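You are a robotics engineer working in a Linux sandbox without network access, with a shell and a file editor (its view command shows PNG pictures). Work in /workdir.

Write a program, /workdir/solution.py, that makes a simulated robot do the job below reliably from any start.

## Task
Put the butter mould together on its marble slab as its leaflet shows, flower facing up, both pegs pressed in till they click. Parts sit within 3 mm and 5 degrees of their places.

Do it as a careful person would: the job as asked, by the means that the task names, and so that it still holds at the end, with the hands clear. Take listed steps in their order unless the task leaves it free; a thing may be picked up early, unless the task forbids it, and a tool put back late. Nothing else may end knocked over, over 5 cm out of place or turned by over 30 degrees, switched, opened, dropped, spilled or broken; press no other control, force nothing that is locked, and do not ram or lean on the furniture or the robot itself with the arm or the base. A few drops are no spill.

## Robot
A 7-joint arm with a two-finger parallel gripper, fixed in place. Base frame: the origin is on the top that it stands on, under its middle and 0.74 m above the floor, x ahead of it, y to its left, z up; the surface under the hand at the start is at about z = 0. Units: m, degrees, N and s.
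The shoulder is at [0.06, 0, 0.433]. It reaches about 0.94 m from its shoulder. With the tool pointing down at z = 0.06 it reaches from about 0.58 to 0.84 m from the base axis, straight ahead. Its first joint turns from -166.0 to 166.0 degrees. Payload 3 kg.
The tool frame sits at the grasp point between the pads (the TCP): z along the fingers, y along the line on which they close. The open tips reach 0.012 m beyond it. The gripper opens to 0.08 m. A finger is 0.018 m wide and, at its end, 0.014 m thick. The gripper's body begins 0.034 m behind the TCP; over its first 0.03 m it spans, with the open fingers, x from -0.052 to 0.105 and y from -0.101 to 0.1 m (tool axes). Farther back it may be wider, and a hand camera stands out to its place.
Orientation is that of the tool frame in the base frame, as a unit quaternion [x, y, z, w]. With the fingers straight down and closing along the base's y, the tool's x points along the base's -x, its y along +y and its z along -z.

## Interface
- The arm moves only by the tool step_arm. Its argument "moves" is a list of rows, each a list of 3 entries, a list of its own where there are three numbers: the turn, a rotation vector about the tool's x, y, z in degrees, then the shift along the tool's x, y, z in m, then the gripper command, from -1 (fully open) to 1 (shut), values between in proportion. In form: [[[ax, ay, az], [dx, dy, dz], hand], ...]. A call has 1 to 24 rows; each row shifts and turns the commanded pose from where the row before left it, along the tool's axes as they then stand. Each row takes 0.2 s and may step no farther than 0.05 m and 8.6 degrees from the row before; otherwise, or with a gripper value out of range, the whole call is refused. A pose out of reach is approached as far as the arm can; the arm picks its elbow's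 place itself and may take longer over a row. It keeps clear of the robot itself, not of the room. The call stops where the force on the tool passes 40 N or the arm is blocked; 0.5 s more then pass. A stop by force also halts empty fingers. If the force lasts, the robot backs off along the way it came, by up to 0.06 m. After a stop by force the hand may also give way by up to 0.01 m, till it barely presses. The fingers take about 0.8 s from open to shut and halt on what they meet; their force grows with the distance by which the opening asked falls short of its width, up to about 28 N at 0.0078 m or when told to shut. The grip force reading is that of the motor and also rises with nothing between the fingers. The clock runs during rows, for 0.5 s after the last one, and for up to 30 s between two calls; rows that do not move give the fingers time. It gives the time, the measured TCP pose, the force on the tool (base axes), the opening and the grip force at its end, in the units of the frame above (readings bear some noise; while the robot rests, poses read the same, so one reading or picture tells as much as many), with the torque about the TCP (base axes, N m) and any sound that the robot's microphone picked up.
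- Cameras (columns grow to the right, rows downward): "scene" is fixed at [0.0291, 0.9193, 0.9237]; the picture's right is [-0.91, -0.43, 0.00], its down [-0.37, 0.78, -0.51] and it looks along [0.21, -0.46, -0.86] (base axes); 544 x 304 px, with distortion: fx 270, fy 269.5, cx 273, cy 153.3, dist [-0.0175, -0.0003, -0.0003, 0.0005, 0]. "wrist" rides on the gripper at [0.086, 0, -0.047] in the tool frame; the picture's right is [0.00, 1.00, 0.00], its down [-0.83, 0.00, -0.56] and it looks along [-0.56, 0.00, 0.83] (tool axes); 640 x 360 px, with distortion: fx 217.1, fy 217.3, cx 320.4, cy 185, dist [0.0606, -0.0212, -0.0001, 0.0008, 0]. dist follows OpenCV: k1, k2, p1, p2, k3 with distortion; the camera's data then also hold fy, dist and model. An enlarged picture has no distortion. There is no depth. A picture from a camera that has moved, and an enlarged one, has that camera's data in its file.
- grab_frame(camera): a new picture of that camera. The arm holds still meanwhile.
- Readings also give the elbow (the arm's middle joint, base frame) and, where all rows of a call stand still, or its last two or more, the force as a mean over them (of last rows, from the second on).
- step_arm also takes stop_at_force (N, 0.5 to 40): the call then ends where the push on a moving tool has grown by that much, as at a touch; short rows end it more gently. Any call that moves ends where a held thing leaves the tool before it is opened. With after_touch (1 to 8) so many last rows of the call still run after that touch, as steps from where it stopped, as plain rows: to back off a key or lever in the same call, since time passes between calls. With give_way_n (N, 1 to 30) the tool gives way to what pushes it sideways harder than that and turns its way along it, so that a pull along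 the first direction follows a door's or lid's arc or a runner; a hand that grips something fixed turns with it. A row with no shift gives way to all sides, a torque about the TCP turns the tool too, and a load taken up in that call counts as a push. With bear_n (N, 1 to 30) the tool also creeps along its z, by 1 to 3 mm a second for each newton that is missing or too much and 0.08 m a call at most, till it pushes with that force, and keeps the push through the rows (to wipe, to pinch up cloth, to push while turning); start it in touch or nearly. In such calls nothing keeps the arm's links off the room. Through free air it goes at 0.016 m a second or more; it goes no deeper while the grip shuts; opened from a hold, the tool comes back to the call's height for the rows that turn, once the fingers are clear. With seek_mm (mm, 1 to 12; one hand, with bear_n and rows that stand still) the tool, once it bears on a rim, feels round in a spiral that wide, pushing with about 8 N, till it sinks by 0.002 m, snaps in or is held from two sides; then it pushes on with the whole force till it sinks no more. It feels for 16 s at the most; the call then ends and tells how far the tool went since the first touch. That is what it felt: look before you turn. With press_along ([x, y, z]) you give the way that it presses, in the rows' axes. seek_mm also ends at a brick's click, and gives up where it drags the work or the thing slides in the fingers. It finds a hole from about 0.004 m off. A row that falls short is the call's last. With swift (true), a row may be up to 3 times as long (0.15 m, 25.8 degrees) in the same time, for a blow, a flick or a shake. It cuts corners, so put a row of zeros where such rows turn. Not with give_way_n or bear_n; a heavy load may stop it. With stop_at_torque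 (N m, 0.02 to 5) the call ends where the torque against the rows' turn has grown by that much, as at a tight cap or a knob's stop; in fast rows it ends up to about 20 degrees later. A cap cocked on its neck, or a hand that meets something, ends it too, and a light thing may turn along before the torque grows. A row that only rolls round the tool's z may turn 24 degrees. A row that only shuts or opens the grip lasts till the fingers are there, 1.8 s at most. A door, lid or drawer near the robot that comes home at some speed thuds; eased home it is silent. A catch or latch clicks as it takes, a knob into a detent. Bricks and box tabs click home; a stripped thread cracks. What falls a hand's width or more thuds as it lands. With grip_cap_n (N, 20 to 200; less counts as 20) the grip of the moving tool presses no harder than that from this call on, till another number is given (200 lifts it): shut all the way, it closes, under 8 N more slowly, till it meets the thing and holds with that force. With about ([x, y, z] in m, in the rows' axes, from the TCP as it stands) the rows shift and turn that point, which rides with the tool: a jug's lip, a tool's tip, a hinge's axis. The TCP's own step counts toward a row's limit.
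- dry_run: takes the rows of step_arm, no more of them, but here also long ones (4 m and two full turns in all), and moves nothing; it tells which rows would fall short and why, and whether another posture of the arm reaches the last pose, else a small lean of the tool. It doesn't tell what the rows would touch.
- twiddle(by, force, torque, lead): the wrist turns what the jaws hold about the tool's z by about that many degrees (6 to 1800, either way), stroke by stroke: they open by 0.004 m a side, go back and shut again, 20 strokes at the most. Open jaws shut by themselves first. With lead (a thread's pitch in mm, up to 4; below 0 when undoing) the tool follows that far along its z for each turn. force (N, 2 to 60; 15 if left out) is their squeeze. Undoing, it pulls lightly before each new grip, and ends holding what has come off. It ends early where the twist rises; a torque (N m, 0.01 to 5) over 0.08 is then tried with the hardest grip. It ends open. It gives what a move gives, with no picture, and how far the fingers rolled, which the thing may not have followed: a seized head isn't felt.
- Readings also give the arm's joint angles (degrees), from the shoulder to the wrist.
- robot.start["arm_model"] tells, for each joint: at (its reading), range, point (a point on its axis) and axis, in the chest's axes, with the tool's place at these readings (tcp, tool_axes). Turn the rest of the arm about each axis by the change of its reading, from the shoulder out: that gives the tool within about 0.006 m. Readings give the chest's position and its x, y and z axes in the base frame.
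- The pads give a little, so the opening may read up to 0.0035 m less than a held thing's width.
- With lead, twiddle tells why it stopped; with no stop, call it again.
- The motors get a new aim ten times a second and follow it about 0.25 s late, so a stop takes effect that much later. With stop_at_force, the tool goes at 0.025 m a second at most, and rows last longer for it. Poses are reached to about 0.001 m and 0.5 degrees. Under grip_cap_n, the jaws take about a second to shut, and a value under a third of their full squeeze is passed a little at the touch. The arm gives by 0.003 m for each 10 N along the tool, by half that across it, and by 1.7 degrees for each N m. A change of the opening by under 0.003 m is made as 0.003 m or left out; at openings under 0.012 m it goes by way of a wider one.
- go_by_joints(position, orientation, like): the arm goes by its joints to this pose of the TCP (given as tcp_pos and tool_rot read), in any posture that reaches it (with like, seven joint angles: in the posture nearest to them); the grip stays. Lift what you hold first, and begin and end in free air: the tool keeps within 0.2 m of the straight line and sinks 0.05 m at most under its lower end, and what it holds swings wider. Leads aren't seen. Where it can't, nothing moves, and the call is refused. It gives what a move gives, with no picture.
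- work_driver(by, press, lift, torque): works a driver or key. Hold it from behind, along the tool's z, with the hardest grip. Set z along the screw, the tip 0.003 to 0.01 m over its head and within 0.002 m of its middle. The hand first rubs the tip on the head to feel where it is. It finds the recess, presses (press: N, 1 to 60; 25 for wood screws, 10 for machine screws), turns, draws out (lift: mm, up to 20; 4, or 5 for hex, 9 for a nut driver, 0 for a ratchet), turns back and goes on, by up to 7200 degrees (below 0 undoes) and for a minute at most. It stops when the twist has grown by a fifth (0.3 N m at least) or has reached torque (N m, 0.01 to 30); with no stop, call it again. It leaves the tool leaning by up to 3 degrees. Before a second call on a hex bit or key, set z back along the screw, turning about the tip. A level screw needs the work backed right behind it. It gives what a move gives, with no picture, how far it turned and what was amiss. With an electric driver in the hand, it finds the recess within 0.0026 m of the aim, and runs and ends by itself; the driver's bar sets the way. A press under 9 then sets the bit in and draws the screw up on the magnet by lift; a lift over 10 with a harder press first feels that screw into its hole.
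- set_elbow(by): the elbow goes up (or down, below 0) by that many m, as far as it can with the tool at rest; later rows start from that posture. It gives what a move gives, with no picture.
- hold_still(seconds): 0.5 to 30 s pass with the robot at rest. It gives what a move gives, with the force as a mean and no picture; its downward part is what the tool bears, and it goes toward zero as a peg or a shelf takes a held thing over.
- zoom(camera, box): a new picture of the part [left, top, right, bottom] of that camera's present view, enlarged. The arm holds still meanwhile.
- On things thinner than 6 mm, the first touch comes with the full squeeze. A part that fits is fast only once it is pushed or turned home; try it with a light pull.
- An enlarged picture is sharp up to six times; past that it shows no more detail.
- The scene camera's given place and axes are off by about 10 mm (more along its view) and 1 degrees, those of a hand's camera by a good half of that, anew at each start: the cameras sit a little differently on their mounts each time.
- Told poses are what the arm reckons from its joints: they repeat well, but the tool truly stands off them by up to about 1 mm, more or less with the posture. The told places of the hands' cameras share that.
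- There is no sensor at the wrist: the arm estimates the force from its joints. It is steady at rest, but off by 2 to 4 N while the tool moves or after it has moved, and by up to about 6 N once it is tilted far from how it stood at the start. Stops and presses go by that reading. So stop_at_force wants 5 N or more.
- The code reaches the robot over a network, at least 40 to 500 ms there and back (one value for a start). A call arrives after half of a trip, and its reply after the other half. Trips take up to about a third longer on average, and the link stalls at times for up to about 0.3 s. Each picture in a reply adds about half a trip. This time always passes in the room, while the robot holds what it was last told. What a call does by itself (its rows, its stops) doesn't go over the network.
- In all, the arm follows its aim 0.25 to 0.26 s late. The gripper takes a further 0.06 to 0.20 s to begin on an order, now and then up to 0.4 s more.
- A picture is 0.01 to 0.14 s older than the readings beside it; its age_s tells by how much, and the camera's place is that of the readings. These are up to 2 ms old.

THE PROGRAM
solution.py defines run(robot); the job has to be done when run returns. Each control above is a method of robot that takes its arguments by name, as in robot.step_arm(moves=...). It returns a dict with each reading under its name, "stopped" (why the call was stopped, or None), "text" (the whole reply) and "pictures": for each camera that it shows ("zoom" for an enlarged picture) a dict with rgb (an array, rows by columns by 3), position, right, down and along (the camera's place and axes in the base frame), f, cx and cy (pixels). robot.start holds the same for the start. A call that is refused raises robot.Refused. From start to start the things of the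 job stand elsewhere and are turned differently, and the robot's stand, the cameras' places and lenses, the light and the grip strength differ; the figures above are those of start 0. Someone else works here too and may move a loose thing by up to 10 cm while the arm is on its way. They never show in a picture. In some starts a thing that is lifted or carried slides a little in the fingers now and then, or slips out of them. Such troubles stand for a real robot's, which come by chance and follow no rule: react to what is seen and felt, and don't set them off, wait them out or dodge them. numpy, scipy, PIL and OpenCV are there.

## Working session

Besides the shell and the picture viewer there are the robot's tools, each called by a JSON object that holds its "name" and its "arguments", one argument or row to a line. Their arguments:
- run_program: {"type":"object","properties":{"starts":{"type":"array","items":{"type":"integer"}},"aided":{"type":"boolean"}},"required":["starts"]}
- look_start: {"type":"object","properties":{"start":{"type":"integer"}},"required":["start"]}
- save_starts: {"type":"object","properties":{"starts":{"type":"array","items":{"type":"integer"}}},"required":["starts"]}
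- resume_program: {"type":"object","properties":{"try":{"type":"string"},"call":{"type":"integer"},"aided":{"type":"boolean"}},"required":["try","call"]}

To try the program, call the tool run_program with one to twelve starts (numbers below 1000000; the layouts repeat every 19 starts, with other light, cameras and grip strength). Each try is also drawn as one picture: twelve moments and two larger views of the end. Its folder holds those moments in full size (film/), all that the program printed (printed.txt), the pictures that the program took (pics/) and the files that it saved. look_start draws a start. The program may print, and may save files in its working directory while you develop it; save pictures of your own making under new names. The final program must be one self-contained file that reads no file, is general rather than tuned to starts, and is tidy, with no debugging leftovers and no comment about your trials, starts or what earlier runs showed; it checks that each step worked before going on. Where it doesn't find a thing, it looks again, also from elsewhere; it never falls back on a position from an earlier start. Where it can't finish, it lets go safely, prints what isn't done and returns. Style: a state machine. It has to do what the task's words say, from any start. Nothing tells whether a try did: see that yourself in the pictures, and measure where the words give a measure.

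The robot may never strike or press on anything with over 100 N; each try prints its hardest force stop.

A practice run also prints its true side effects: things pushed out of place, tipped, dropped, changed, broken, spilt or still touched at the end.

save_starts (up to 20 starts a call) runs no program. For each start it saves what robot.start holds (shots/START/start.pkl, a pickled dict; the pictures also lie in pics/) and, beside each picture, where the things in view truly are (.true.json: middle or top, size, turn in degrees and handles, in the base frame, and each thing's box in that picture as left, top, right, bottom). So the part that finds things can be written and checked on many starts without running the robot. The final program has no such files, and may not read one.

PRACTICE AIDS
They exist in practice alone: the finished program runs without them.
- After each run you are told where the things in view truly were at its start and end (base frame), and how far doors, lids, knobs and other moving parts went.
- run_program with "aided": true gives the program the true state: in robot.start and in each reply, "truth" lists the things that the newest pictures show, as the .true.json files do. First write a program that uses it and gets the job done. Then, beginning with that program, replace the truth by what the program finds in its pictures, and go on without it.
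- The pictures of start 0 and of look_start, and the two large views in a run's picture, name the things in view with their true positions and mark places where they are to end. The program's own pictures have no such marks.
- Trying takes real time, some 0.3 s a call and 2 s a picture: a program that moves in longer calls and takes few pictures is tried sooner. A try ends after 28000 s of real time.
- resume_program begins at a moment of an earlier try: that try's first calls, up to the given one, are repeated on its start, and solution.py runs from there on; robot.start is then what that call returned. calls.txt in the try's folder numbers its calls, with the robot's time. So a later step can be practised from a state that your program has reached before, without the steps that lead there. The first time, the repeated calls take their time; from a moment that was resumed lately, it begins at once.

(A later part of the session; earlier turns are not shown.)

```bash
cd /workdir; wc -l src/*; cat mk.sh; cat src/a_base.py src/b_shapes.py
```

```text
   253 src/a_base.py
   276 src/b_shapes.py
   114 src/c_arm.py
   315 src/d_vision.py
   217 src/d_vision_find.py
   110 src/e_route.py
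   243 src/f_scene.py
   209 src/g_plan.py
   485 src/h_job.py
  2222 total
#!/bin/bash
# mk.sh dev | final
cd /workdir
if [ "$1" = final ]; then cat src/*.py > solution.py; else cat src/*.py dev/tail.py > solution.py; fi
python -c "import ast;ast.parse(open('solution.py').read())" && wc -l solution.py
"""Puts the butter mould together on its marble slab, in the order of its leaflet.

Lengths are in mm, angles in degrees, forces in N. A pose is a 4 x 4 matrix. A part's own frame has
its origin in the middle of its foot, x along its length and z up.
"""
import itertools
import math
import time
from contextlib import suppress
from copy import copy
from dataclasses import dataclass
from functools import cache, cached_property, partial

import cv2
import numpy as np
from scipy.optimize import least_squares
from scipy.sparse.csgraph import dijkstra
from scipy.spatial import ConvexHull, KDTree
from scipy.spatial.transform import Rotation

X, Y, Z = np.eye(3)


class Trouble(Exception):
    """A step did not work out; the text says how."""


class NoWay(Trouble):
    """The arm cannot get to a pose."""


class Stuck(Trouble):
    """Something is wrong at the mould."""


class SlabLost(Trouble):
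    """The pictures do not show the slab where it should be."""


class Upset(Trouble):
    """Things near the hand may have moved."""


class Slipped(Upset):
    """The part has left the fingers."""


# ---------------------------------------------------------------------------------------- poses

def shift(x=0., y=0., z=0.):
    pose = np.eye(4)
    pose[:3, 3] = x, y, z
    return pose


def spin(vector):
    """The turn by a rotation vector in degrees."""
    pose = np.eye(4)
    pose[:3, :3] = cv2.Rodrigues(np.radians(np.asarray(vector, float)))[0]
    return pose


def inverse(pose):
    back = np.eye(4)
    back[:3, :3] = pose[:3, :3].T
    back[:3, 3] = -pose[:3, 3] @ pose[:3, :3]
    return back


def carry(pose, points):
    """Points moved by a pose, or by each of a stack of poses."""
    moved = np.asarray(points, float) @ np.swapaxes(pose[..., :3, :3], -1, -2)
    return moved + (pose[:3, 3] if pose.ndim == 2 else pose[:, None, :3, 3])


def placed(pose, position):
    """The same orientation at another position."""
    pose = pose.copy()
    pose[:3, 3] = position
    return pose


def turn_of(pose):
    return Rotation.from_matrix(pose[:3, :3]).as_rotvec(degrees=True)


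def apart(a, b):
    """The distance and the angle between two poses."""
    step = inverse(a) @ b
    return np.linalg.norm(step[:3, 3]), np.linalg.norm(turn_of(step))


def between(a, b, share):
    return placed(a @ spin(share * turn_of(inverse(a) @ b)), a[:3, 3] + share * (b[:3, 3] - a[:3, 3]))


def unit(vectors):
    vectors = np.asarray(vectors, float)
    return vectors / (np.linalg.norm(vectors, axis=-1, keepdims=True) + 1e-12)


def grid(*spans):
    return np.array(list(itertools.product(*spans)), float)


def wrapped(angle):
    return (angle + 180) % 360 - 180


def heading(vector):
    return math.degrees(math.atan2(vector[1], vector[0]))


def towards(angle):
    return np.array([math.cos(math.radians(angle)), math.sin(math.radians(angle)), 0.])


def slant(direction):
    """The angle between a direction and straight up."""
    return math.degrees(math.acos(np.clip(direction[2], -1, 1)))


def level(pose):
    """The pose flat on the table that has the same place and heading."""
    return shift(*pose[:2, 3]) @ spin(heading(pose[:3, 0]) * Z)


def swing(start, end):
    """The rotation vector of the shortest turn from one direction to another."""
    axis = np.cross(start, end)
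    return unit(axis) * math.degrees(math.atan2(np.linalg.norm(axis), start @ end))


def hand_pose(position, yaw, pitch=0.):
    """Fingers down, camera on the side opposite to the yaw; a positive pitch raises the camera."""
    return shift(*position) @ spin(yaw * Z) @ spin((180 + pitch) * Y)


# ----------------------------------------------------------------------------------- kinematics

SHOULDER = np.array([60., 0., 433.])
UPPER_ARM = np.array([82.5, 0., 316.])
FOREARM = np.array([-82.5, 0., 384.])
WRIST_TO_TCP = np.array([-88., 0., 207.])
JOINTS = (SHOULDER, 2), (0 * Z, 1), (0 * Z, 2), (UPPER_ARM, 1), (FOREARM, 2), (0 * Z, 1), (WRIST_TO_TCP, 2)
JOINT_LOW = np.array([-164., -99., -164., 30., -164., -33., -209.])
JOINT_HIGH = np.array([164., 99., 164., 174., 164., 179., 119.])

# Points of the robot that it keeps away from its own column and shoulder.
FOREARM_KNOBS = np.array([(0., 0., 0.), (0., 80., 0.), (0., 60., -110.), (0., 0., -230.)])
HAND_KNOBS = np.array([(0., 77., -65.), (0., -73., -65.), (83., 0., -55.), (0., 0., -65.)])
NECK_KNOBS = grid([0], [0], (-100, -140, -180, -215))
GLIDE_STEP = 15.


def azimuth(position):
    return heading(np.asarray(position)[:2] - SHOULDER[:2])


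def turns(axis, angles):
    """A stack of rotation matrices about the y (1) or z (2) axis."""
    c, s = np.cos(np.radians(angles)), np.sin(np.radians(angles))
    i, j = (axis + 1) % 3, (axis + 2) % 3
    stack = np.zeros(np.shape(angles) + (3, 3))
    stack[..., axis, axis] = 1
    stack[..., i, i], stack[..., i, j], stack[..., j, i], stack[..., j, j] = c, -s, s, c
    return stack


def link_frames(joints):
    """The poses of the seven links for rows of joint angles; the last three are forearm, wrist and tool."""
    frames = [np.eye(4)]
    for (offset, axis), angles in zip(JOINTS, joints.T):
        step = np.tile(shift(*offset), (len(joints), 1, 1))
        step[:, :3, :3] = turns(axis, angles)
        frames.append(frames[-1] @ step)
    return frames[1:]


def awkwardness(joints):
    """For rows of joint angles, how near the arm is to its limits and to itself: under 1 is easy."""
    _, shoulder, _, elbow, forearm, _, tool = (shift(*-SHOULDER) @ frames for frames in link_frames(joints))
    room = np.minimum(joints - JOINT_LOW, JOINT_HIGH - joints) / [20, 20, 20, 10, 20, 15, 20]
    elbow_out = np.abs((elbow[:, :3, 3] * unit(np.cross(forearm[:, :3, 3], Z))).sum(1))
    hand, neck = carry(tool, HAND_KNOBS), carry(tool, NECK_KNOBS)
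    axle = shoulder[:, None, :3, 1]
    neck -= axle * np.clip((neck * axle).sum(2, keepdims=True), -70, 70)
    gaps = np.column_stack([np.linalg.norm(carry(forearm, FOREARM_KNOBS)[..., :2], axis=2).min(1) - 120,
                            (np.linalg.norm(hand[..., :2], axis=2) - np.interp(hand[..., 2], (-210, -150), (132, 116))).min(1) * 3,
                            np.linalg.norm(neck, axis=2).min(1) - 135])
    cost = (2 * np.clip(1 - room, 0, None) ** 2).sum(1) + (1.5 * np.clip(1 - gaps / 30, 0, None) ** 2).sum(1)
    cost += (elbow_out / 130) ** 2 + (joints[:, 2] / 55) ** 2 + (joints[:, 4] / 125) ** 2
    return np.where((room.min(1) > .15) & (gaps.min(1) > 0) & (elbow_out < 220) & (elbow[:, 2, 3] > 0), cost, np.inf)


def postures(pose):
    """Sets of joint angles that reach a tool pose and how awkward they are, the easiest first."""
    q7, flipped = grid(np.arange(JOINT_LOW[6] + 3, JOINT_HIGH[6] - 2, 2.), (0, 1)).T
    wrist = pose[:3, :3] @ turns(2, -q7)
    span = pose[:3, 3] - wrist @ WRIST_TO_TCP - SHOULDER
    a, b = np.linalg.norm(UPPER_ARM), np.linalg.norm(FOREARM)
    bend = ((span ** 2).sum(1) - a * a - b * b) / (2 * a * b)
    q4 = np.degrees(np.arccos(np.clip(bend, -1, 1)) + math.acos(UPPER_ARM @ FOREARM / (a * b)))
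    from_forearm = turns(1, -q4) @ UPPER_ARM + FOREARM
    from_wrist = np.einsum('nji,nj->ni', wrist, span)
    sine = -from_wrist[:, 1] / from_forearm[:, 0]
    q5 = np.degrees(np.arcsin(np.clip(sine, -1, 1)))
    q5 = np.where(flipped, wrapped(180 - q5), q5)
    q6 = wrapped(np.degrees(np.arctan2(from_forearm[:, 0] * np.cos(np.radians(q5)), from_forearm[:, 2])
                            - np.arctan2(from_wrist[:, 0], from_wrist[:, 2])))
    upper = wrist @ turns(1, -q6) @ turns(2, -q5) @ turns(1, -q4)
    side = np.sign(upper[:, 0, 2] * span[:, 0] + upper[:, 1, 2] * span[:, 1])
    q1 = np.degrees(np.arctan2(side * upper[:, 1, 2], side * upper[:, 0, 2]))
    q2 = side * np.degrees(np.arccos(np.clip(upper[:, 2, 2], -1, 1)))
    q3 = np.degrees(np.arctan2(side * upper[:, 2, 1], -side * upper[:, 2, 0]))
    joints = np.stack([q1, q2, q3, q4, q5, q6, q7], 1)[(np.abs(bend) < 1) & (np.abs(sine) < 1)]
    costs = awkwardness(joints)
    order = costs.argsort()[:np.isfinite(costs).sum()]
    return joints[order], costs[order]


def glide(joints, way):
    """From rows of joint angles, the postures that follow as the tool is shifted straight by a vector.

    The robot turns its joints as little as it can. With each posture comes its awkwardness, which here
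    includes joints that have to race, as that makes the tool stray from its line.
    """
    count = max(1, round(np.linalg.norm(way) / GLIDE_STEP))
    step = np.append(way, [0, 0, 0]) / 1e3 / count

    def rates(joints):
        frames = link_frames(joints)
        axes = np.stack([frame[:, :3, axis] for frame, (_, axis) in zip(frames, JOINTS)], 1)
        levers = np.stack([(frames[-1] - frame)[:, :3, 3] for frame in frames], 1) / 1e3
        return np.degrees(np.linalg.pinv(np.concatenate([np.cross(axes, levers), axes], 2).transpose(0, 2, 1)) @ step)

    path = [joints]
    for _ in range(count):
        path.append(path[-1] + rates(path[-1] + rates(path[-1]) / 2))
    pace = np.linalg.norm(np.diff(path, axis=0), axis=2) / max(np.linalg.norm(way) / count, 1)
    costs = awkwardness(np.concatenate(path[1:])).reshape(pace.shape) + np.where(pace < 2.5, (pace / .75) ** 2, np.inf)
    return np.array(path[1:]), costs


def posture(pose, ways=()):
    """The easiest joint angles for a tool pose, those at the ends of some straight ways from it, and their cost."""
    joints, costs = postures(pose)
    if not len(joints):
        return None, np.inf
    choice = np.unique(np.geomspace(1, len(joints), 14).astype(int)) - 1
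    glides = [glide(joints[choice], way) for way in ways]
    costs = np.max([costs[choice], *(on_the_way.max(0) for _, on_the_way in glides)], 0)
    return np.array([joints[choice], *(path[-1] for path, _ in glides)])[:, costs.argmin()], costs.min()


# ---------------------------------------------------------------------------------------- boxes

@dataclass
class Boxes:
    """Boxes in space, each with a pose and three half sizes."""
    poses: np.ndarray
    halves: np.ndarray

    @staticmethod
    def around(corner_sets):
        low = np.array([corners.min(0) for corners in corner_sets])
        high = np.array([corners.max(0) for corners in corner_sets])
        return Boxes(np.array([shift(*middle) for middle in (low + high) / 2]), (high - low) / 2)

    def __add__(self, other):
        return Boxes(np.concatenate([self.poses, other.poses]), np.concatenate([self.halves, other.halves]))

    def moved(self, pose):
        return Boxes(pose @ self.poses, self.halves)

    def planes(self):
        normals = np.concatenate([self.poses[:, :3, :3], -self.poses[:, :3, :3]], 2).transpose(0, 2, 1)
        depths = np.einsum('nkj,nj->nk', normals, self.poses[:, :3, 3]) + np.tile(self.halves, 2)
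        return np.concatenate([normals, -depths[..., None]], 2)

    def clearance(self, carriers, others, limit=30.):
        """For each pose that carries these boxes, the gap to the other boxes, told up to a limit."""
        poses = carriers[:, None] @ self.poses
        extent = (np.abs(poses[..., :3, :3]) * self.halves[:, None]).sum(-1)
        other_extent = (np.abs(others.poses[:, :3, :3]) * others.halves[:, None]).sum(-1)
        low, high = (poses[..., :3, 3] - extent).min((0, 1), initial=1e9), (poses[..., :3, 3] + extent).max((0, 1), initial=-1e9)
        about = (np.abs(others.poses[:, :3, 3] - (low + high) / 2) < (high - low) / 2 + other_extent + limit).all(1)
        others, other_extent = Boxes(others.poses[about], others.halves[about]), other_extent[about]
        near = np.ones(poses.shape[:2] + (len(others.poses),), bool)
        for axis in range(3):
            near &= (np.abs(poses[..., axis, 3, None] - others.poses[:, axis, 3])
                     < extent[..., axis, None] + other_extent[:, axis] + limit)
        carrier, own, other = np.nonzero(near)
        a, b = poses[carrier, own], others.poses[other]
        turn = a[:, :3, :3].transpose(0, 2, 1) @ b[:, :3, :3]
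        offset = np.einsum('nji,nj->ni', a[:, :3, :3], b[:, :3, 3] - a[:, :3, 3])
        edges = turn.transpose(0, 2, 1)
        axes = np.concatenate([np.broadcast_to(np.eye(3), edges.shape), edges]
                              + [unit(np.cross(axis, edges) + 1e-6) for axis in (X, Y, Z)], 1)
        gap = (np.abs(axes @ offset[..., None]) - np.abs(axes) @ self.halves[own, :, None]
               - np.abs(axes @ turn) @ others.halves[other, :, None])
        least = np.full(len(carriers), limit)
        np.minimum.at(least, carrier, gap[..., 0].max(1, initial=-np.inf))
        return least


def block(x, y, z, chamfer=0.):
    """The corners of a box with a chamfered top; x and y are half widths or spans."""
    x, y = (sorted(span) if np.ndim(span) else (-span, span) for span in (x, y))
    levels = (0, z[0]), (0, z[1] - chamfer), (chamfer, z[1])
    return np.array([(a, b, height) for inset, height in levels
                     for a in (x[0] + inset, x[1] - inset) for b in (y[0] + inset, y[1] - inset)], float)


def pillar(radius, z):
    """Boxes that together make an upright eight-sided prism."""
    plank = Boxes.around([block(radius, radius * math.tan(math.pi / 8), z)])
    return sum((plank.moved(spin(angle * Z)) for angle in (45, 90, 135)), plank)


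def lathe(*profile, x=0., y=0.):
    """The corners of a round, convex body with this profile of (radius, height)."""
    return np.array([radius * towards(angle) + (x, y, height)
                     for radius, height in profile for angle in range(9, 360, 18)])


def mirrored(*bodies, axis=X):
    return [corners * (1 - flip * axis) for corners in bodies for flip in (0, 2)]


# --------------------------------------------------------------------------------------- shapes

def spaced(points, count):
    """An even choice of at most so many points."""
    return points[np.random.default_rng(0).permutation(len(points))[:count]]


class Shape:
    """A kind of thing: convex bodies, the lines drawn on them, and how it may be taken and put.

    Gates are the heights over its place at which a part is about to pass something closely; drops are
    the heights at which it may be let go.
    """

    def __init__(self, name, colour, bodies, drawing=(), symmetry=2, reversible=False, pinches=(), gates=(), drops=(0.,)):
        self.name, self.colour, self.pinches, self.gates, self.drops = name, colour, pinches, gates, drops
        self.round = symmetry > 2
        self.corners = np.concatenate(bodies)
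        ends = [np.eye(4), shift(z=self.corners[:, 2].max()) @ spin(180 * X)][:1 + reversible]
        self.symmetries = np.array([spin(360 / symmetry * i * Z) @ end for end in ends for i in range(symmetry)])
        self.boxes = Boxes.around(bodies)
        hulls = [ConvexHull(corners) for corners in bodies]
        self.planes = [np.unique(hull.equations.round(6), axis=0) for hull in hulls]
        self.size = np.ptp(self.corners, axis=0)
        self.volume = sum(hull.volume for hull in hulls)
        self.sample_volume()
        self.sample_edges(hulls, drawing)

    def depth(self, points):
        """How far points are outside the shape; inside it is below 0."""
        return np.min([(points @ planes[:, :3].T + planes[:, 3]).max(-1) for planes in self.planes], 0)

    def sample_volume(self):
        rind = max(4., self.size.max() / 25)
        low, high = self.corners.min(0) - 2.5 * rind, self.corners.max(0) + 2.5 * rind
        points = np.random.default_rng(0).uniform(low, high, (12000, 3))
        depth = self.depth(points)
        self.centre = (self.symmetries @ np.append(points[depth < 0].mean(0), 1)).mean(0)[:3]
        self.core = points[depth < -1][:100]
        self.rind = points[(depth > rind) & (depth < 2.5 * rind)]
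        self.skin = points[np.abs(depth + .7) < .7][:150]
        self.outwards = unit(np.transpose([self.depth(self.skin + .1 * axis) - self.depth(self.skin) for axis in (X, Y, Z)]))

    def sample_edges(self, hulls, drawing):
        """Points along all edges. A sharp edge shows as a line, any other only as a silhouette."""
        lines = [(loop[i - 1], loop[i], Z, Z, (True, False, 0)) for loop in drawing for i in range(len(loop))]
        for hull in hulls:
            turned = len(hull.points) > 24
            for face, neighbours in enumerate(hull.neighbors):
                for other in neighbours[neighbours > face]:
                    normals = hull.equations[[face, other], :3]
                    fold = normals[0] @ normals[1]
                    if fold < .9999:
                        ends = hull.points[np.intersect1d(hull.simplices[face], hull.simplices[other])]
                        lines.append((*ends, *normals, (fold < .4 or not turned, True, turned)))
        start, end, first, second, kind = np.array(lines, float).transpose(1, 0, 2)
        self.pitch = max(.8, self.size.max() / 200)
        counts = np.maximum(1, np.linalg.norm(end - start, axis=1) / self.pitch).astype(int)
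        line = np.repeat(np.arange(len(lines)), counts)
        share = np.concatenate([(np.arange(count) + .5) / count for count in counts])
        points = start[line] + share[:, None] * (end - start)[line]
        along, first, second = unit(end - start)[line], first[line], second[line]
        sharp, folded, turned = kind[line].T > 0
        buried = sum(self.depth(points + .15 * (a * first + b * np.cross(along, first))) < 0
                     for a, b, _ in map(towards, np.arange(22.5, 360, 45)))
        keep = (buried < 8) & ~(sharp & folded & (np.abs(buried - 4) <= turned))
        self.points, self.along, self.sharp = points[keep], along[keep], sharp[keep]
        self.normals = np.stack([first, second], 1)[keep]
        self.rank = np.arange(keep.sum()) * .618034 % 1

    def squared(self, pose):
        """The same pose, but a round shape is rolled so that one of its pinches is level."""
        return pose @ spin(heading(pose[2, :2]) * Z) if self.round else pose

    @cached_property
    def stances(self):
        """The poses in which it rests on a level top at the origin and may be tipped by 3 degrees, the upright one first."""
        planes = np.unique(ConvexHull(self.corners).equations.round(5), axis=0)
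        ups, poses = [], []
        for plane in planes[planes[:, 2].argsort()]:
            up = -plane[:3]
            pose = spin(swing(up, Z) if up[2] > -.999 else 180 * X)
            pose[:3, 3] = -(pose[:3, :3] @ self.centre) * (1, 1, 0) - plane[3] * Z
            spread = carry(pose, self.centre)[2] * math.radians(3)
            under = carry(inverse(pose), [spread * towards(angle) for angle in range(0, 360, 90)])
            alike = [abs(up[2] - other[2]) < .02 if self.round else (self.symmetries[:, :3, :3] @ up @ other).max() > .98
                     for other in ups]
            if (under @ planes[:, :3].T + planes[:, 3]).max() < .02 and not any(alike):
                ups.append(up)
                poses.append(self.squared(pose))
        return poses


@dataclass
class Pinch:
    """A way of taking a part: the line on which the jaws close, the width there, the places for the TCP."""
    axis: np.ndarray
    width: float
    places: np.ndarray


def disc(radius, x, y, z):
    return lathe((radius, z), x=x, y=y)


def all_round(width, offsets, heights):
    return [Pinch(towards(angle), width, carry(spin(angle * Z), grid([0], both_ways(*offsets), heights)))
            for angle in range(0, 180, 30)]


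def both_ways(*values):
    return sorted({sign * value for value in values for sign in (1, -1)})


SLAB = Shape(
    'slab', 'white',
    [block(110, 65, (0, 16)), block(54.4, 27.5, (16, 20)), *mirrored(block(110, (40.3, 65), (16, 24), 1), axis=Y),
     *mirrored(block((100.4, 110), 40.3, (16, 24), 1), block((54.4, 100.4), 27.5, (16, 24), 1))],
    mirrored(disc(4.4, 82, 0, 24)))
PRINT = Shape(
    'flower print', 'wood', [block(54, 27, (0, 14))],
    [disc(4.2, 0, 0, 14), *(disc(3.85, *11.1 * towards(angle)[:2], 14) for angle in range(0, 360, 45)),
     *(disc(3.6, x, y, 14) for x in both_ways(24.4, 32.9, 41.4) for y in (-5.75, 5.75)),
     grid((-49.7, 49.7), (-22.7, 22.7), [14])[[0, 1, 3, 2]]],
    pinches=[Pinch(Y, 54, grid(both_ways(0, 15, 30, 40, 46), [0], (-5.5, -3, 7, 14, 17.5, 19.5))),
             Pinch(Z, 14, grid(both_ways(0, 20, 42), both_ways(0, 15), [7]))],
    gates=(12,), drops=(0, 2))
LONG_BOARD = Shape(
    'long board', 'wood',
    [block(54.6, 6, (0, 78), 1),
     *mirrored(block((54.6, 65.4), (-2, 6), (0, 78)), block((65.4, 100), 6, (0, 68)),
               block((65.4, 72.6), 6, (68, 78), 1), block((91.4, 100), 6, (68, 78), 1))],
    symmetry=1,
    pinches=[Pinch(Y, 12, np.concatenate([grid(both_ways(0, 15, 30, 42), [0], (12, 66)),
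                                          grid(both_ways(86), [0], (12, 39, 58))])),
             Pinch(Z, 78, grid(both_ways(0, 20, 40, 62), both_ways(0, 8, 10, 12), [39]))],
    gates=(25, 12))
SHORT_BOARD = Shape(
    'short board', 'wood', [block(31.5, 5, (0, 70), 1.2)], reversible=True,
    pinches=[Pinch(Y, 10, grid(both_ways(0, 10, 20), [0], (12, 35, 58, 64))),
             Pinch(X, 63, grid([0], both_ways(0, 9, 10.5, 12), (12, 35, 58))),
             Pinch(Z, 70, grid(both_ways(0, 20), both_ways(0, 9, 10.5, 12), [35]))],
    gates=(76,))
PLAIN_BOARD = Shape('short board', 'wood', [block(31.5, 5, (0, 70))], pinches=SHORT_BOARD.pinches)
YOKE = Shape(
    'yoke', 'wood', [block(53.75, 9, (12, 28)), *mirrored(block((40.2, 53.75), 9, (0, 12)))],
    [disc(4.5, 0, 0, 28)],
    pinches=[Pinch(Y, 18, grid(both_ways(0, 15, 30, 44), [0], (-3, 7, 14, 22, 28, 31, 33))),
             Pinch(Z, 16, grid(both_ways(0, 24), both_ways(0, 5, 8, 13), [20])),
             Pinch(Z, 28, grid(both_ways(47), both_ways(0, 6, 10, 14), [14]))],
    gates=(28,), drops=(0, 3.5, 5.5))
PEG = Shape(
    'peg', 'wood',
    [lathe((2.5, 0), (4, 1.5), (4, 84)), lathe((9, 84), (9, 96)), lathe((9, 96), (10.5, 99), (10.5, 102.5), (8.5, 105))],
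    symmetry=12,
    pinches=all_round(18, (0, 4.5, 8), [87]) + all_round(20.5, (0, 6, 10), [97]) + all_round(8, [6], [55]),
    gates=(90,), drops=(11, 14, 17))
PLUNGER = Shape(
    'plunger', 'wood',
    [block(54, 27, (0, 14)), lathe((12, 14), (9, 27)), lathe((9, 27), (9, 56)),
     lathe((9, 56), (13, 65), (13, 89), (10, 92))],
    pinches=[*all_round(26, (0, 4.5, 8), (76, 80)), Pinch(Z, 14, grid(both_ways(35), both_ways(12, 22), [7]))],
    gates=(68,))
TRAY = Shape('tray', 'blue', [block(115, 95, (0, 8), 1)])
RAILS = Shape('rails', 'blue', mirrored(block(100, (7, 11), (0, 10)), axis=Y))
HOLDER = Shape('peg holder', 'blue', [lathe((8.5, 0), (8.5, 25))])
LEAFLET = Shape('leaflet', 'white', [np.concatenate([grid((-210, 210), (-96, 96), [0]), grid((-210, 210), [55], [264])])], symmetry=1)
LEAFLET.boxes = (Boxes.around([block(212, 4, (0, 305))]).moved(shift(y=-96) @ spin(-29.8 * X))
                 + Boxes.around([block(210, (0, 96), (0, 160))]))

# The steps of the leaflet: the parts of each step and their places on the slab.
STEPS = [
    (PRINT, [shift(0, 0, 20)]),
    (LONG_BOARD, [half @ shift(0, 33.9, 16) for half in SLAB.symmetries]),
    (SHORT_BOARD, [half @ shift(60, 0, 24) @ spin(90 * Z) for half in SLAB.symmetries]),
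    (YOKE, [half @ shift(82, 0, 72) @ spin(90 * Z) for half in SLAB.symmetries]),
    (PEG, [half @ shift(82, 0, 16) for half in SLAB.symmetries]),
    (PLUNGER, [shift(0, 0, 34)]),
]


@dataclass(eq=False)
class Thing:
    shape: Shape
    pose: np.ndarray
    support: float = 0.
    slack: bool = False

    @property
    def centre(self):
        return carry(self.pose, self.shape.centre)

    @property
    def boxes(self):
        return self.shape.boxes.moved(self.pose)

    @property
    def surroundings(self):
        return carry(self.pose, 1.2 * self.shape.corners - .2 * self.shape.centre)
```

```bash
cd /workdir; cat src/g_plan.py src/f_scene.py
```

```text
# --------------------------------------------------------------------------------------- grasps

STAND_OFF = 65.
TAKING_SPARE, LEAST_SPARE = 22., 9.


def hand_boxes(opening):
    return PALM + fingers(min(opening, FULL_OPENING))


@dataclass
class Holds:
    """Ways of holding a part: the tool's poses in the part's frame, the widths there and how insecure each is."""
    poses: np.ndarray
    widths: np.ndarray
    costs: np.ndarray

    def with_another(self, pose, width):
        return Holds(np.append(self.poses, [pose], 0), np.append(self.widths, width), np.append(self.costs, 0))


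@cache
def holds_of(shape):
    def depths(poses, points):
        return shape.depth(points @ poses[:, :3, :3].transpose(0, 2, 1) + poses[:, None, :3, 3])

    kept = []
    for pinch in shape.pinches:
        along = X if abs(pinch.axis[2]) > .5 else Z
        frame = np.eye(4)
        frame[:3, :3] = np.column_stack([np.cross(pinch.axis, along), pinch.axis, along])
        poses = np.array([shift(*place) @ frame @ spin(angle * Y) @ spin(roll * Z)
                          for place in pinch.places for angle in range(0, 360, 10) for roll in (0, 180)])
        poses = poses[PALM.clearance(poses, shape.boxes) > 4]
        inner = min(pinch.width + LEAST_SPARE, FULL_OPENING) / 2
        poses = poses[depths(poses, grid((-9, 0, 9), both_ways(inner), range(12, -60, -8))).min(1) > .5]
        pads = [grid(np.linspace(-8, 8, 7), [side], np.linspace(-7, 11, 10)) for side in both_ways(pinch.width / 2 - 1.5)]
        contact = np.min([ramp(depths(poses, pad), 1, -1).mean(1) for pad in pads], 0)
        contact /= contact.max()
        kept += [(pose, pinch.width, 2.5 * (1 - share) ** 2) for pose, share in zip(poses, contact) if share > .17]
    return Holds(*map(np.array, zip(*kept)))


def hand_costs(part, holds, obstacles, spare):
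    """How awkward each way of holding a part is where it stands; infinite where the hand has no room."""
    tools = part.pose @ holds.poses
    tilt, slope = np.degrees(np.arccos(np.clip(-tools[:, 2, 2], -1, 1))), np.degrees(np.arcsin(np.clip(tools[:, 2, 1], -1, 1)))
    lever = np.linalg.norm((tools[:, :3, 3] - part.centre)[:, :2], axis=1)
    costs = holds.costs / 2 + (tilt / 45) ** 2 + (slope / 20) ** 2 + (lever / 60) ** 2 * (.2 + part.shape.volume / 1e5)
    costs[(tilt > 92) | (np.abs(slope) > 50)] = np.inf
    for width in np.unique(holds.widths):
        narrow, wide = (fingers(min(width + extra, FULL_OPENING)) for extra in (LEAST_SPARE, spare))
        for boxes, least, ample, fine in ((narrow, .9, .9, np.inf), (PALM, 2.5, 14, np.inf), (wide, .9, 3, 1.5)):
            for back in (0, STAND_OFF / 2):
                index = np.flatnonzero((holds.widths == width) & np.isfinite(costs))
                gap = boxes.clearance(tools[index] @ shift(z=-back), obstacles, ample)
                costs[index] += np.where(gap < least, fine, .4 * ramp(gap, ample + 1e-6, least) * (ample > least))
    return costs


def ways_off(tool, rise):
    """The two ways by which the hand comes to a part or leaves it: straight up, and back along the fingers."""
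    return [rise * Z, -STAND_OFF * tool[:3, 2]]


def arm_cost(tool, ways, obstacles):
    """How awkward it is for the arm to take a pose of the tool and to follow some straight ways from it."""
    joints, cost = posture(tool, ways)
    if np.isinf(cost):
        return cost
    forearm, wrist, _ = link_frames(joints)[-3:]
    gap = min(FOREARM_BOXES.clearance(forearm, obstacles).min(), WRIST_BOXES.clearance(wrist, obstacles).min())
    return np.inf if gap < 5 else cost + ramp(gap, 25, 5)


@dataclass
class Goal:
    """Where a part is let go: its pose, and the place in the mould that it then drops into, by so much."""
    pose: np.ndarray
    place: Thing = None
    drop: float = 0.

    @property
    def gates(self):
        return [gate - self.drop for gate in self.place.shape.gates]

    @property
    def hover(self):
        """How far above it the part is well clear."""
        return self.gates[0] + 5 if self.place else 15.


@dataclass
class Transfer:
    part: Thing
    hold: np.ndarray
    width: float
    goal: Goal
    cost: float


def stop_costs(stop, part, holds, obstacles):
    """How awkward each hold is for a part at a stop. At the mould the camera should also see the part's foot."""
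    costs = hand_costs(Thing(part.shape, stop.pose), holds, obstacles, LEAST_SPARE if stop.place else TAKING_SPARE)
    if stop.place:
        lenses = (shift(z=stop.hover) @ stop.pose @ holds.poses @ CAMERA_IN_TOOL)[np.isfinite(costs), :3, 3]
        costs[np.isfinite(costs)] += hidden(lenses, stop.pose[:3, 3] + (10 - stop.drop) * Z, [obstacles.planes()])
        if part.shape is PEG:
            lenses = (holds.poses @ CAMERA_IN_TOOL)[:, :3, 3]
            costs += 4 * ramp(np.linalg.norm(lenses[:, :2], axis=1) / np.maximum(lenses[:, 2], 1), .25, .15)
        costs += stop.drop / 6 + apart(part.pose, stop.pose)[1] / 180
    return costs


def plan_transfer(starts, goals, rests, obstacles, shunned, held=None):
    """The first leg of the easiest way to bring a part from one of some starts to a goal, if need be by way of rests.

    Until a promising way needs it, the cost of the arm's posture is guessed from similar poses. None if there is no way.
    """
    shape, middling, regrip = starts[0].shape, .7, 3.
    holds = holds_of(shape).with_another(held.hold, held.width) if held else holds_of(shape)
    stops = [*(Goal(part.pose) for part in starts), *goals, *rests]
    first_goal, first_rest = len(starts), len(starts) + len(goals)
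    costs, guesses = np.array([stop_costs(stop, starts[0], holds, obstacles) for stop in stops]) + middling, {}
    kinds, checked = np.zeros(costs.shape, int), np.zeros(costs.shape, bool)
    for stop, row, kind in zip(stops, np.isfinite(costs), kinds):
        kind[row] = ((stop.pose @ holds.poses[row])[:, :3] / (.2, .2, .2, 70)).round().reshape(-1, 12) @ 7 ** np.arange(12)
    if held:
        costs[0, :-1], costs[0, -1], checked[0, -1] = np.inf, 0, True
    for _ in range(1000):
        values = np.repeat([np.inf, 0, np.inf], [len(starts), len(goals), len(rests)])
        for _ in range(4 if rests else 1):
            onward = (costs + values[:, None]).min(0)
            values[first_rest:] = regrip + (costs[first_rest:] + onward).min(1)
        totals = (costs[:first_goal] + onward).min(1)
        steps, here = [], totals.argmin()
        if np.isinf(totals[here]):
            break
        while values[here]:
            hold = (costs[here] + onward).argmin()
            steps += [(here, hold), (here := (costs[:, hold] + values).argmin(), hold)]
        unchecked = [step for step in steps if not checked[step]]
        if not unchecked:
            (start, hold), (there, _) = steps[:2]
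            return Transfer(starts[start], holds.poses[hold], holds.widths[hold], stops[there], sum(costs[step] for step in steps))
        for step in unchecked:
            tool, guess = stops[step[0]].pose @ holds.poses[step[1]], guesses.get(kinds[step], middling)
            cost = arm_cost(tool, ways_off(tool, max(50, stops[step[0]].hover + 15)), obstacles)
            costs[step] += cost - guess + 2.5 * sum(max(apart(tool, other)) < 17 for other in shunned)
            checked[step] = True
            if np.isfinite(guess):
                guesses[kinds[step]] = cost + .01 if guess > 6 else min(cost + .01, guess + 6)
                costs[(kinds == kinds[step]) & ~checked & np.isfinite(costs)] += guesses[kinds[step]] - guess
    return None


def seat_goals(scene, places):
    return [Goal(shift(z=drop) @ scene.slab.pose @ place.pose @ symmetry, place, drop)
            for place in places for symmetry in place.shape.symmetries for drop in place.shape.drops]


def rest_goals(scene, part):
    """Where a part may be put aside steadily on a free spot."""
    return [Goal(shift(*spot) @ spin((azimuth(spot) + yaw) * Z) @ stance)
            for spot in scene.free_spots(part) for stance in part.shape.stances for yaw in range(0, 360, 45)]


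def fingertips_on(point, obstacles, way=0 * Z):
    """The easiest pose of the tool in which the shut fingertips bear on a point from above and can go a way; or None."""
    best, least = None, np.inf
    for lean in (0, 10, 20, 30, 45):
        tools = np.array([hand_pose(point, yaw, pitch) @ shift(9 * np.sign(pitch), 0, -12)
                          for yaw in range(0, 360, 15) for pitch in both_ways(lean)])
        for start in (shift(z=30), np.eye(4), shift(*way)):
            tools = tools[(PALM.clearance(start @ tools, obstacles) > 6) & (fingers(0).clearance(start @ tools, obstacles) > -5)]
        for tool in tools if lean / 8 < least else ():
            cost = arm_cost(tool, [40 * Z, way], obstacles) + lean / 8
            if cost < least:
                best, least = tool, cost
    return best


def tops_of(part):
    """Points on top of a part that lies more or less flat, its middle first."""
    _, width, length = (part.pose[:3, :3] * part.shape.size).T[part.shape.size.argsort()]
    offsets = [0 * Z, *(share * length for share in (.2, -.2, .35, -.35)), .3 * width, -.3 * width]
    rays = [part.centre + offset + grid([0], [0], np.arange(20, -10, -.5)) for offset in offsets]
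    depths = [part.shape.depth(carry(inverse(part.pose), ray)) for ray in rays]
    return [ray[np.argmax(depth < .5)] for ray, depth in zip(rays, depths) if depth[0] > 0 > depth.min()]


def plan_drag(part, goals, rests, obstacles, shunned):
    """How to drag a part by the fingertips to where it can be taken. None if there is no way."""
    ways = [length * towards(angle) for length in (45, 85) for angle in range(0, 360, 20)]
    paths = [np.array([shift(*share * way + 4 * Z) @ part.pose for share in (.25, .5, .75, 1)]) for way in ways]
    ends = [Thing(part.shape, shift(*way) @ part.pose) for way, path in zip(ways, paths)
            if part.shape.boxes.clearance(path, obstacles).min() > 1]
    for _ in range(4):
        then = ends and tops_of(part) and plan_transfer(ends, goals, rests, obstacles, shunned)
        if not then:
            break
        for top in tops_of(part):
            tool = fingertips_on(top, obstacles, (then.part.pose - part.pose)[:3, 3])
            if tool is not None:
                return Transfer(part, inverse(part.pose) @ tool, 0, Goal(then.part.pose), then.cost)
        ends = [end for end in ends if apart(end.pose, then.part.pose)[0] > 42]
    return None


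# ---------------------------------------------------------------------------------------- scene

FENCE = Boxes.around([block((40, 400), 1500, (0, 1200))])
STANDS = {PEG: HOLDER, LONG_BOARD: RAILS, SHORT_BOARD: RAILS}


def overview(views, colour, cell, height):
    """The hull of a colour over all that the arm can reach."""
    return Hull(views, colour, (-300, -950, 4), (1000, 950, height), cell)


class Scene:
    """What is known about the table and the things on it. The places of the mould are in the slab's frame."""

    def __init__(self):
        self.places = [Thing(shape, seat) for shape, seats in STEPS for seat in seats]
        self.slab, self.filled, self.unpressed, self.loose, self.fixtures, self.fences = None, [], [], [], [], []
        self.unknown = Boxes.around([block(1200, 1200, (0, 280))])
        self.ground = self.table = self.bare = None

    @property
    def empty(self):
        return [place for place in self.places if place not in self.filled]

    @property
    def missing(self):
        """The shapes of the parts that have not been found."""
        shapes = [place.shape for place in self.empty]
        for part in self.loose:
            with suppress(ValueError):
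                shapes.remove(part.shape)
        return shapes

    def in_place(self, place):
        return Thing(place.shape, self.slab.pose @ place.pose)

    @property
    def next_places(self):
        """The empty places of the present step of the leaflet."""
        return [place for place in self.empty if place.shape is self.empty[0].shape]

    def on_slab(self, part):
        return Boxes.around([block(100, 42, (24, 200))]).clearance(self.slab.pose[None], part.boxes)[0] < 0

    @property
    def litter(self):
        return list(filter(self.on_slab, self.loose))

    def covers(self, part):
        """The loose parts that are in the way as a part is lifted."""
        way = np.array([shift(z=rise) @ part.pose for rise in (10, 20, 35)])
        return [other for other in self.loose if other is not part and part.shape.boxes.clearance(way, other.boxes).min() < -3]

    def neighbours(self, part):
        """The loose parts that may hinder the hand at a part, the nearest first; pegs are the last to be moved."""
        far = {other: np.linalg.norm(other.centre - part.centre) for other in self.loose if other is not part}
        return sorted((other for other in far if far[other] < 200), key=lambda other: far[other] + 100 * other.shape.round)

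    def uncovered(self, parts):
        """Those parts that lie free, or else those that have to go first to free them."""
        for _ in STEPS:
            free = [part for part in parts if not self.covers(part)]
            if free or not parts:
                return free
            parts = self.covers(parts[0])
        return parts

    def rests_on(self, upper, lower):
        """Whether the part of one place keeps that of another from being taken out."""
        later = self.places.index(upper) > self.places.index(lower) and upper.shape is not lower.shape
        return later and (lower.shape not in (YOKE, PEG) or apart(upper.pose, lower.pose)[0] < 60)

    def locked(self, place):
        """Whether a peg that has clicked holds the part of a place fast."""
        return any(other.shape is PEG and other not in self.unpressed and (other is place or self.rests_on(other, place))
                   for other in self.filled)

    def vacate(self, place):
        """Takes a place as empty, and all that rests on its part as loose."""
        upper = [other for other in self.filled if self.rests_on(other, place)]
        self.loose += map(self.in_place, upper)
        self.filled, self.unpressed = ([other for other in places if other not in (place, *upper)]
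                                       for places in (self.filled, self.unpressed))

    def mould(self, without=None):
        return [self.slab, *(self.in_place(place) for place in self.filled if place is not without)] if self.slab else []

    def around(self, *without):
        """The things that are not part of the mould."""
        return [thing for thing in self.fixtures + self.loose if thing not in without]

    def things(self, *without):
        return self.mould() + self.around(*without)

    def obstacles(self, *without):
        return sum((thing.boxes for thing in self.things(*without)), FIXED + self.unknown)

    def count(self, shape):
        return sum(thing.shape is shape for thing in self.fixtures)

    def find_slab(self, views):
        """Finds the slab with what is on it in wide pictures, each taken alone, as the camera's mount may not be known yet."""
        guesses = overview(views, 'white', 8, 60).guesses(SLAB, 5)
        fits = []
        for pose in (guess @ half for guess in guesses for half in SLAB.symmetries[:1 + bool(self.filled)]):
            mould = [Thing(SLAB, pose), *(Thing(place.shape, pose @ place.pose) for place in self.filled)]
            fits += [(pose, locate(mould, [view], [], shift(*mould[0].centre), np.array([12, 12, 7, .6, .6, 5])))
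                     for view in views if view.shows(view.project(mould[0].centre), 30)]
        fits = [(pose, fit) for pose, fit in fits if fit.support > .55]
        if not fits:
            raise SlabLost('the slab was not found')
        pose, fit = max(fits, key=lambda pair: pair[1].evidence)
        self.slab = Thing(SLAB, fit.motion @ pose)

    def find_fixtures(self, views):
        for shape, number, cell, height in ((LEAFLET, 1, 16, 320), (TRAY, 2, 6, 9)):
            if self.count(shape) < number:
                hull = overview(views, shape.colour, cell, height)
                for thing in self.fixtures:
                    hull.remove(thing)
                wanted = [shape] * (number - self.count(shape))
                self.fixtures += recognise(wanted, hull, views, self.things(), partial(hull.guesses, count=4 + 2 * number), .5)

    def map_table(self, views):
        """Finds the table's top, the bare part of it, and what stands on it besides the known things.

        What is beyond its far edges is not known, so they get fences.
        """
        green, blue = (overview(views, colour, 10, 5) for colour in ('green', 'blue'))
        self.ground, self.bare = green.points[:, :, 0], green.filled[..., 0] > .7
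        _, patches, sizes, _ = cv2.connectedComponentsWithStats(cv2.morphologyEx(self.bare.astype(np.uint8), cv2.MORPH_OPEN, np.ones((5, 5))))
        areas = sizes[:, cv2.CC_STAT_AREA] * (np.arange(len(sizes)) > 0)
        points = np.concatenate([self.ground[areas[patches] > areas.max() / 10],
                                 *(carry(thing.pose, thing.shape.corners) for thing in self.things())])
        middle, size, yaw = cv2.minAreaRect(points[:, :2].astype(np.float32))
        self.table = shift(*middle) @ spin(yaw * Z), np.array(size) / 2
        edges = [self.table[0] @ spin(90 * side * Z) @ shift(size[side % 2] / 2) for side in range(4)]
        self.fences = [FENCE.moved(edge) for edge in edges if inverse(edge)[0, 3] < -350]
        odd = self.on_table(self.ground, 0) & ((green.share + blue.share < .3) & (green.seeing > 1))[..., 0]
        odd = cv2.morphologyEx(odd.astype(np.uint8), cv2.MORPH_OPEN, np.ones((5, 5)))[::3, ::3] > 0
        height = 120 if self.count(LEAFLET) else 280
        cells = np.array([shift(x, y, height / 2) for x, y, _ in self.ground[::3, ::3][odd]]).reshape(-1, 4, 4)
        self.unknown = Boxes(cells, np.tile((20, 20, height / 2), (len(cells), 1)))
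        self.explain()

    def room_at(self, points, *without):
        """How far places on the table are from the known things and the robot's stand."""
        known = sum((thing.boxes for thing in self.things(*without)), STAND)
        posts = np.array([shift(*point[:2]) for point in points]).reshape(-1, 4, 4)
        return Boxes.around([block(1, 1, (1, 120))]).clearance(posts, known, 160)

    def explain(self):
        """Drops those unknown obstacles that have turned out to be known things."""
        still = self.room_at(self.unknown.poses[:, :3, 3]) > 45
        self.unknown = Boxes(self.unknown.poses[still], self.unknown.halves[still])

    def on_table(self, points, inset):
        pose, half = self.table
        return (np.abs(carry(inverse(pose), points)[..., :2]) < half - inset).all(-1)

    def stray_wood(self, hull, margin):
        """Leaves in a hull only what is over the open table and is none of the known things."""
        beside_stand = np.abs(hull.points - STAND.poses[0, :3, 3]) > STAND.halves[0] + margin
        hull.filled *= self.on_table(hull.points, 2 * margin) & beside_stand[..., :2].any(-1)
        for thing in self.things():
            if thing.shape.colour != 'blue':
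                hull.remove(thing, margin if thing.shape is not LEAFLET else 15)
        return hull

    def wood_spots(self, views):
        """The places where the pictures show wood that is not accounted for: first those in the open and near the slab."""
        wood, spots = self.stray_wood(overview(views, 'wood', 10, 35), 12).filled.max(2), []
        open_table = KDTree(self.unknown.poses[:, :2, 3]).query(self.ground[..., :2])[0] > 45
        for region in (open_table, ~open_table):
            amount = cv2.GaussianBlur(wood * region, (0, 0), 6)
            peaks = self.ground[(amount == cv2.dilate(amount, np.ones((21, 21)))) & (amount > .006)]
            spots += sorted(peaks, key=lambda spot: np.linalg.norm(spot - self.slab.centre))
        return spots

    def note_stand(self, part):
        """Until the first part is placed, a board or peg that is upright on a tray shows where its stand is."""
        stand = STANDS.get(part.shape)
        in_stand = stand and slant(part.pose[:3, 2]) < 5 and abs(part.pose[2, 3] - 8) < 3 and not self.filled
        if in_stand and all(apart(other.pose, part.pose)[0] > 20 for other in self.fixtures if other.shape is stand):
            self.fixtures.append(Thing(stand, part.pose.copy()))

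    def stray_pixels(self, view, expected):
        """For each pixel, 1 for wood that is none of the known things or an expected part, -1 for no wood, 0 if in doubt.

        The marble takes on the colour of the wood beside it, so it counts for little, as do the unknown things.
        """
        wood, trust = view.colour('wood')
        known = sum((thing.boxes for thing in self.things() if thing.shape.pinches or thing.shape is LEAFLET), STAND)
        stray = view.clear_of(known) * self.on_table(view.ground, 0) * (.25 + .75 * view.clear_of(self.slab.boxes + self.unknown))
        stray = np.max([stray, *(1 - view.clear_of(part.boxes) for part in expected)], 0)
        return trust * (wood * stray + (wood - 1) * view.clear_of(STAND))

    def find_parts(self, views, spot, thorough):
        """Finds anew the parts round a spot. Where there are too many of a kind, those that fit best are kept."""
        former = [part for part in self.loose if np.linalg.norm((part.centre - spot)[:2]) < 170]
        self.loose = [part for part in self.loose if part not in former]
        hull = self.stray_wood(Hull(views, 'wood', (*spot[:2] - 240, 2), (*spot[:2] + 240, 150), 4), 3)
        wanted, on_mould = [place.shape for place in self.empty], [part for part in former if self.on_slab(part)]

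        def standing(shape):
            return [part.pose for part in former if part.shape is shape] + hull.guesses(shape, 4 + 2 * wanted.count(shape))

        def anyhow(shape):
            lumps = [cells for cells in hull.lumps(spot) if (strayness(cells, views, votes) > .2).sum() > 25]
            fallen = [Thing(shape, pose) for cells in lumps[:3] for pose in tumbled(shape, cells, views, votes, 12)]
            fallen = [part for part in on_mould + fallen if part.shape is shape and stray_share(part, views, votes) > .2]
            return standing(shape) + [examine(part, views, self.things(), np.array([4, 4, 4, 7, 7, 7.]))[0].pose for part in fallen]

        for guesses, least in ((standing, .72), (anyhow, .6)) if thorough else ((standing, .6),):
            votes = [self.stray_pixels(view, on_mould) for view in views]
            found = recognise(wanted if guesses is standing else self.missing, hull, views, self.things(), guesses, least, votes)
            for part in found:
                others = self.things() + [other for other in found if other is not part]
                part.pose = part.shape.squared(settled(part, views, others).pose)
                if part.shape is SHORT_BOARD:
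                    part.pose = right_way_round(part, views, others).pose
                part.pose[2, 3] -= min(0, carry(part.pose, part.shape.corners)[:, 2].min())
                self.note_stand(part)
            parts = sorted(self.loose + found, key=lambda part: -part.support)
            self.loose = [part for shape in dict.fromkeys(wanted)
                          for part in [part for part in parts if part.shape is shape][:wanted.count(shape)]]
        self.explain()

    def free_spots(self, part):
        """A few bare places, well within reach, where a part may be put down."""
        points = self.ground[::2, ::2][self.bare[::2, ::2]] * (1, 1, 0)
        room = cv2.distanceTransform(self.bare.astype(np.uint8), cv2.DIST_L2, 5)[::2, ::2][self.bare[::2, ::2]] * 10
        room = np.minimum(room + 20, self.room_at(points, part))
        merit = (room - .5 * np.abs(np.linalg.norm((points - SHOULDER)[:, :2], axis=1) - 480)
                 - .1 * np.linalg.norm(points - part.centre, axis=1))
        merit[room < 45 + part.shape.size.max() / 4] = -np.inf
        spots = []
        while len(spots) < 3 and merit.max(initial=-np.inf) > -np.inf:
            spots.append(points[merit.argmax()])
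            merit[np.linalg.norm(points - spots[-1], axis=1) < 130] = -np.inf
        return spots
```

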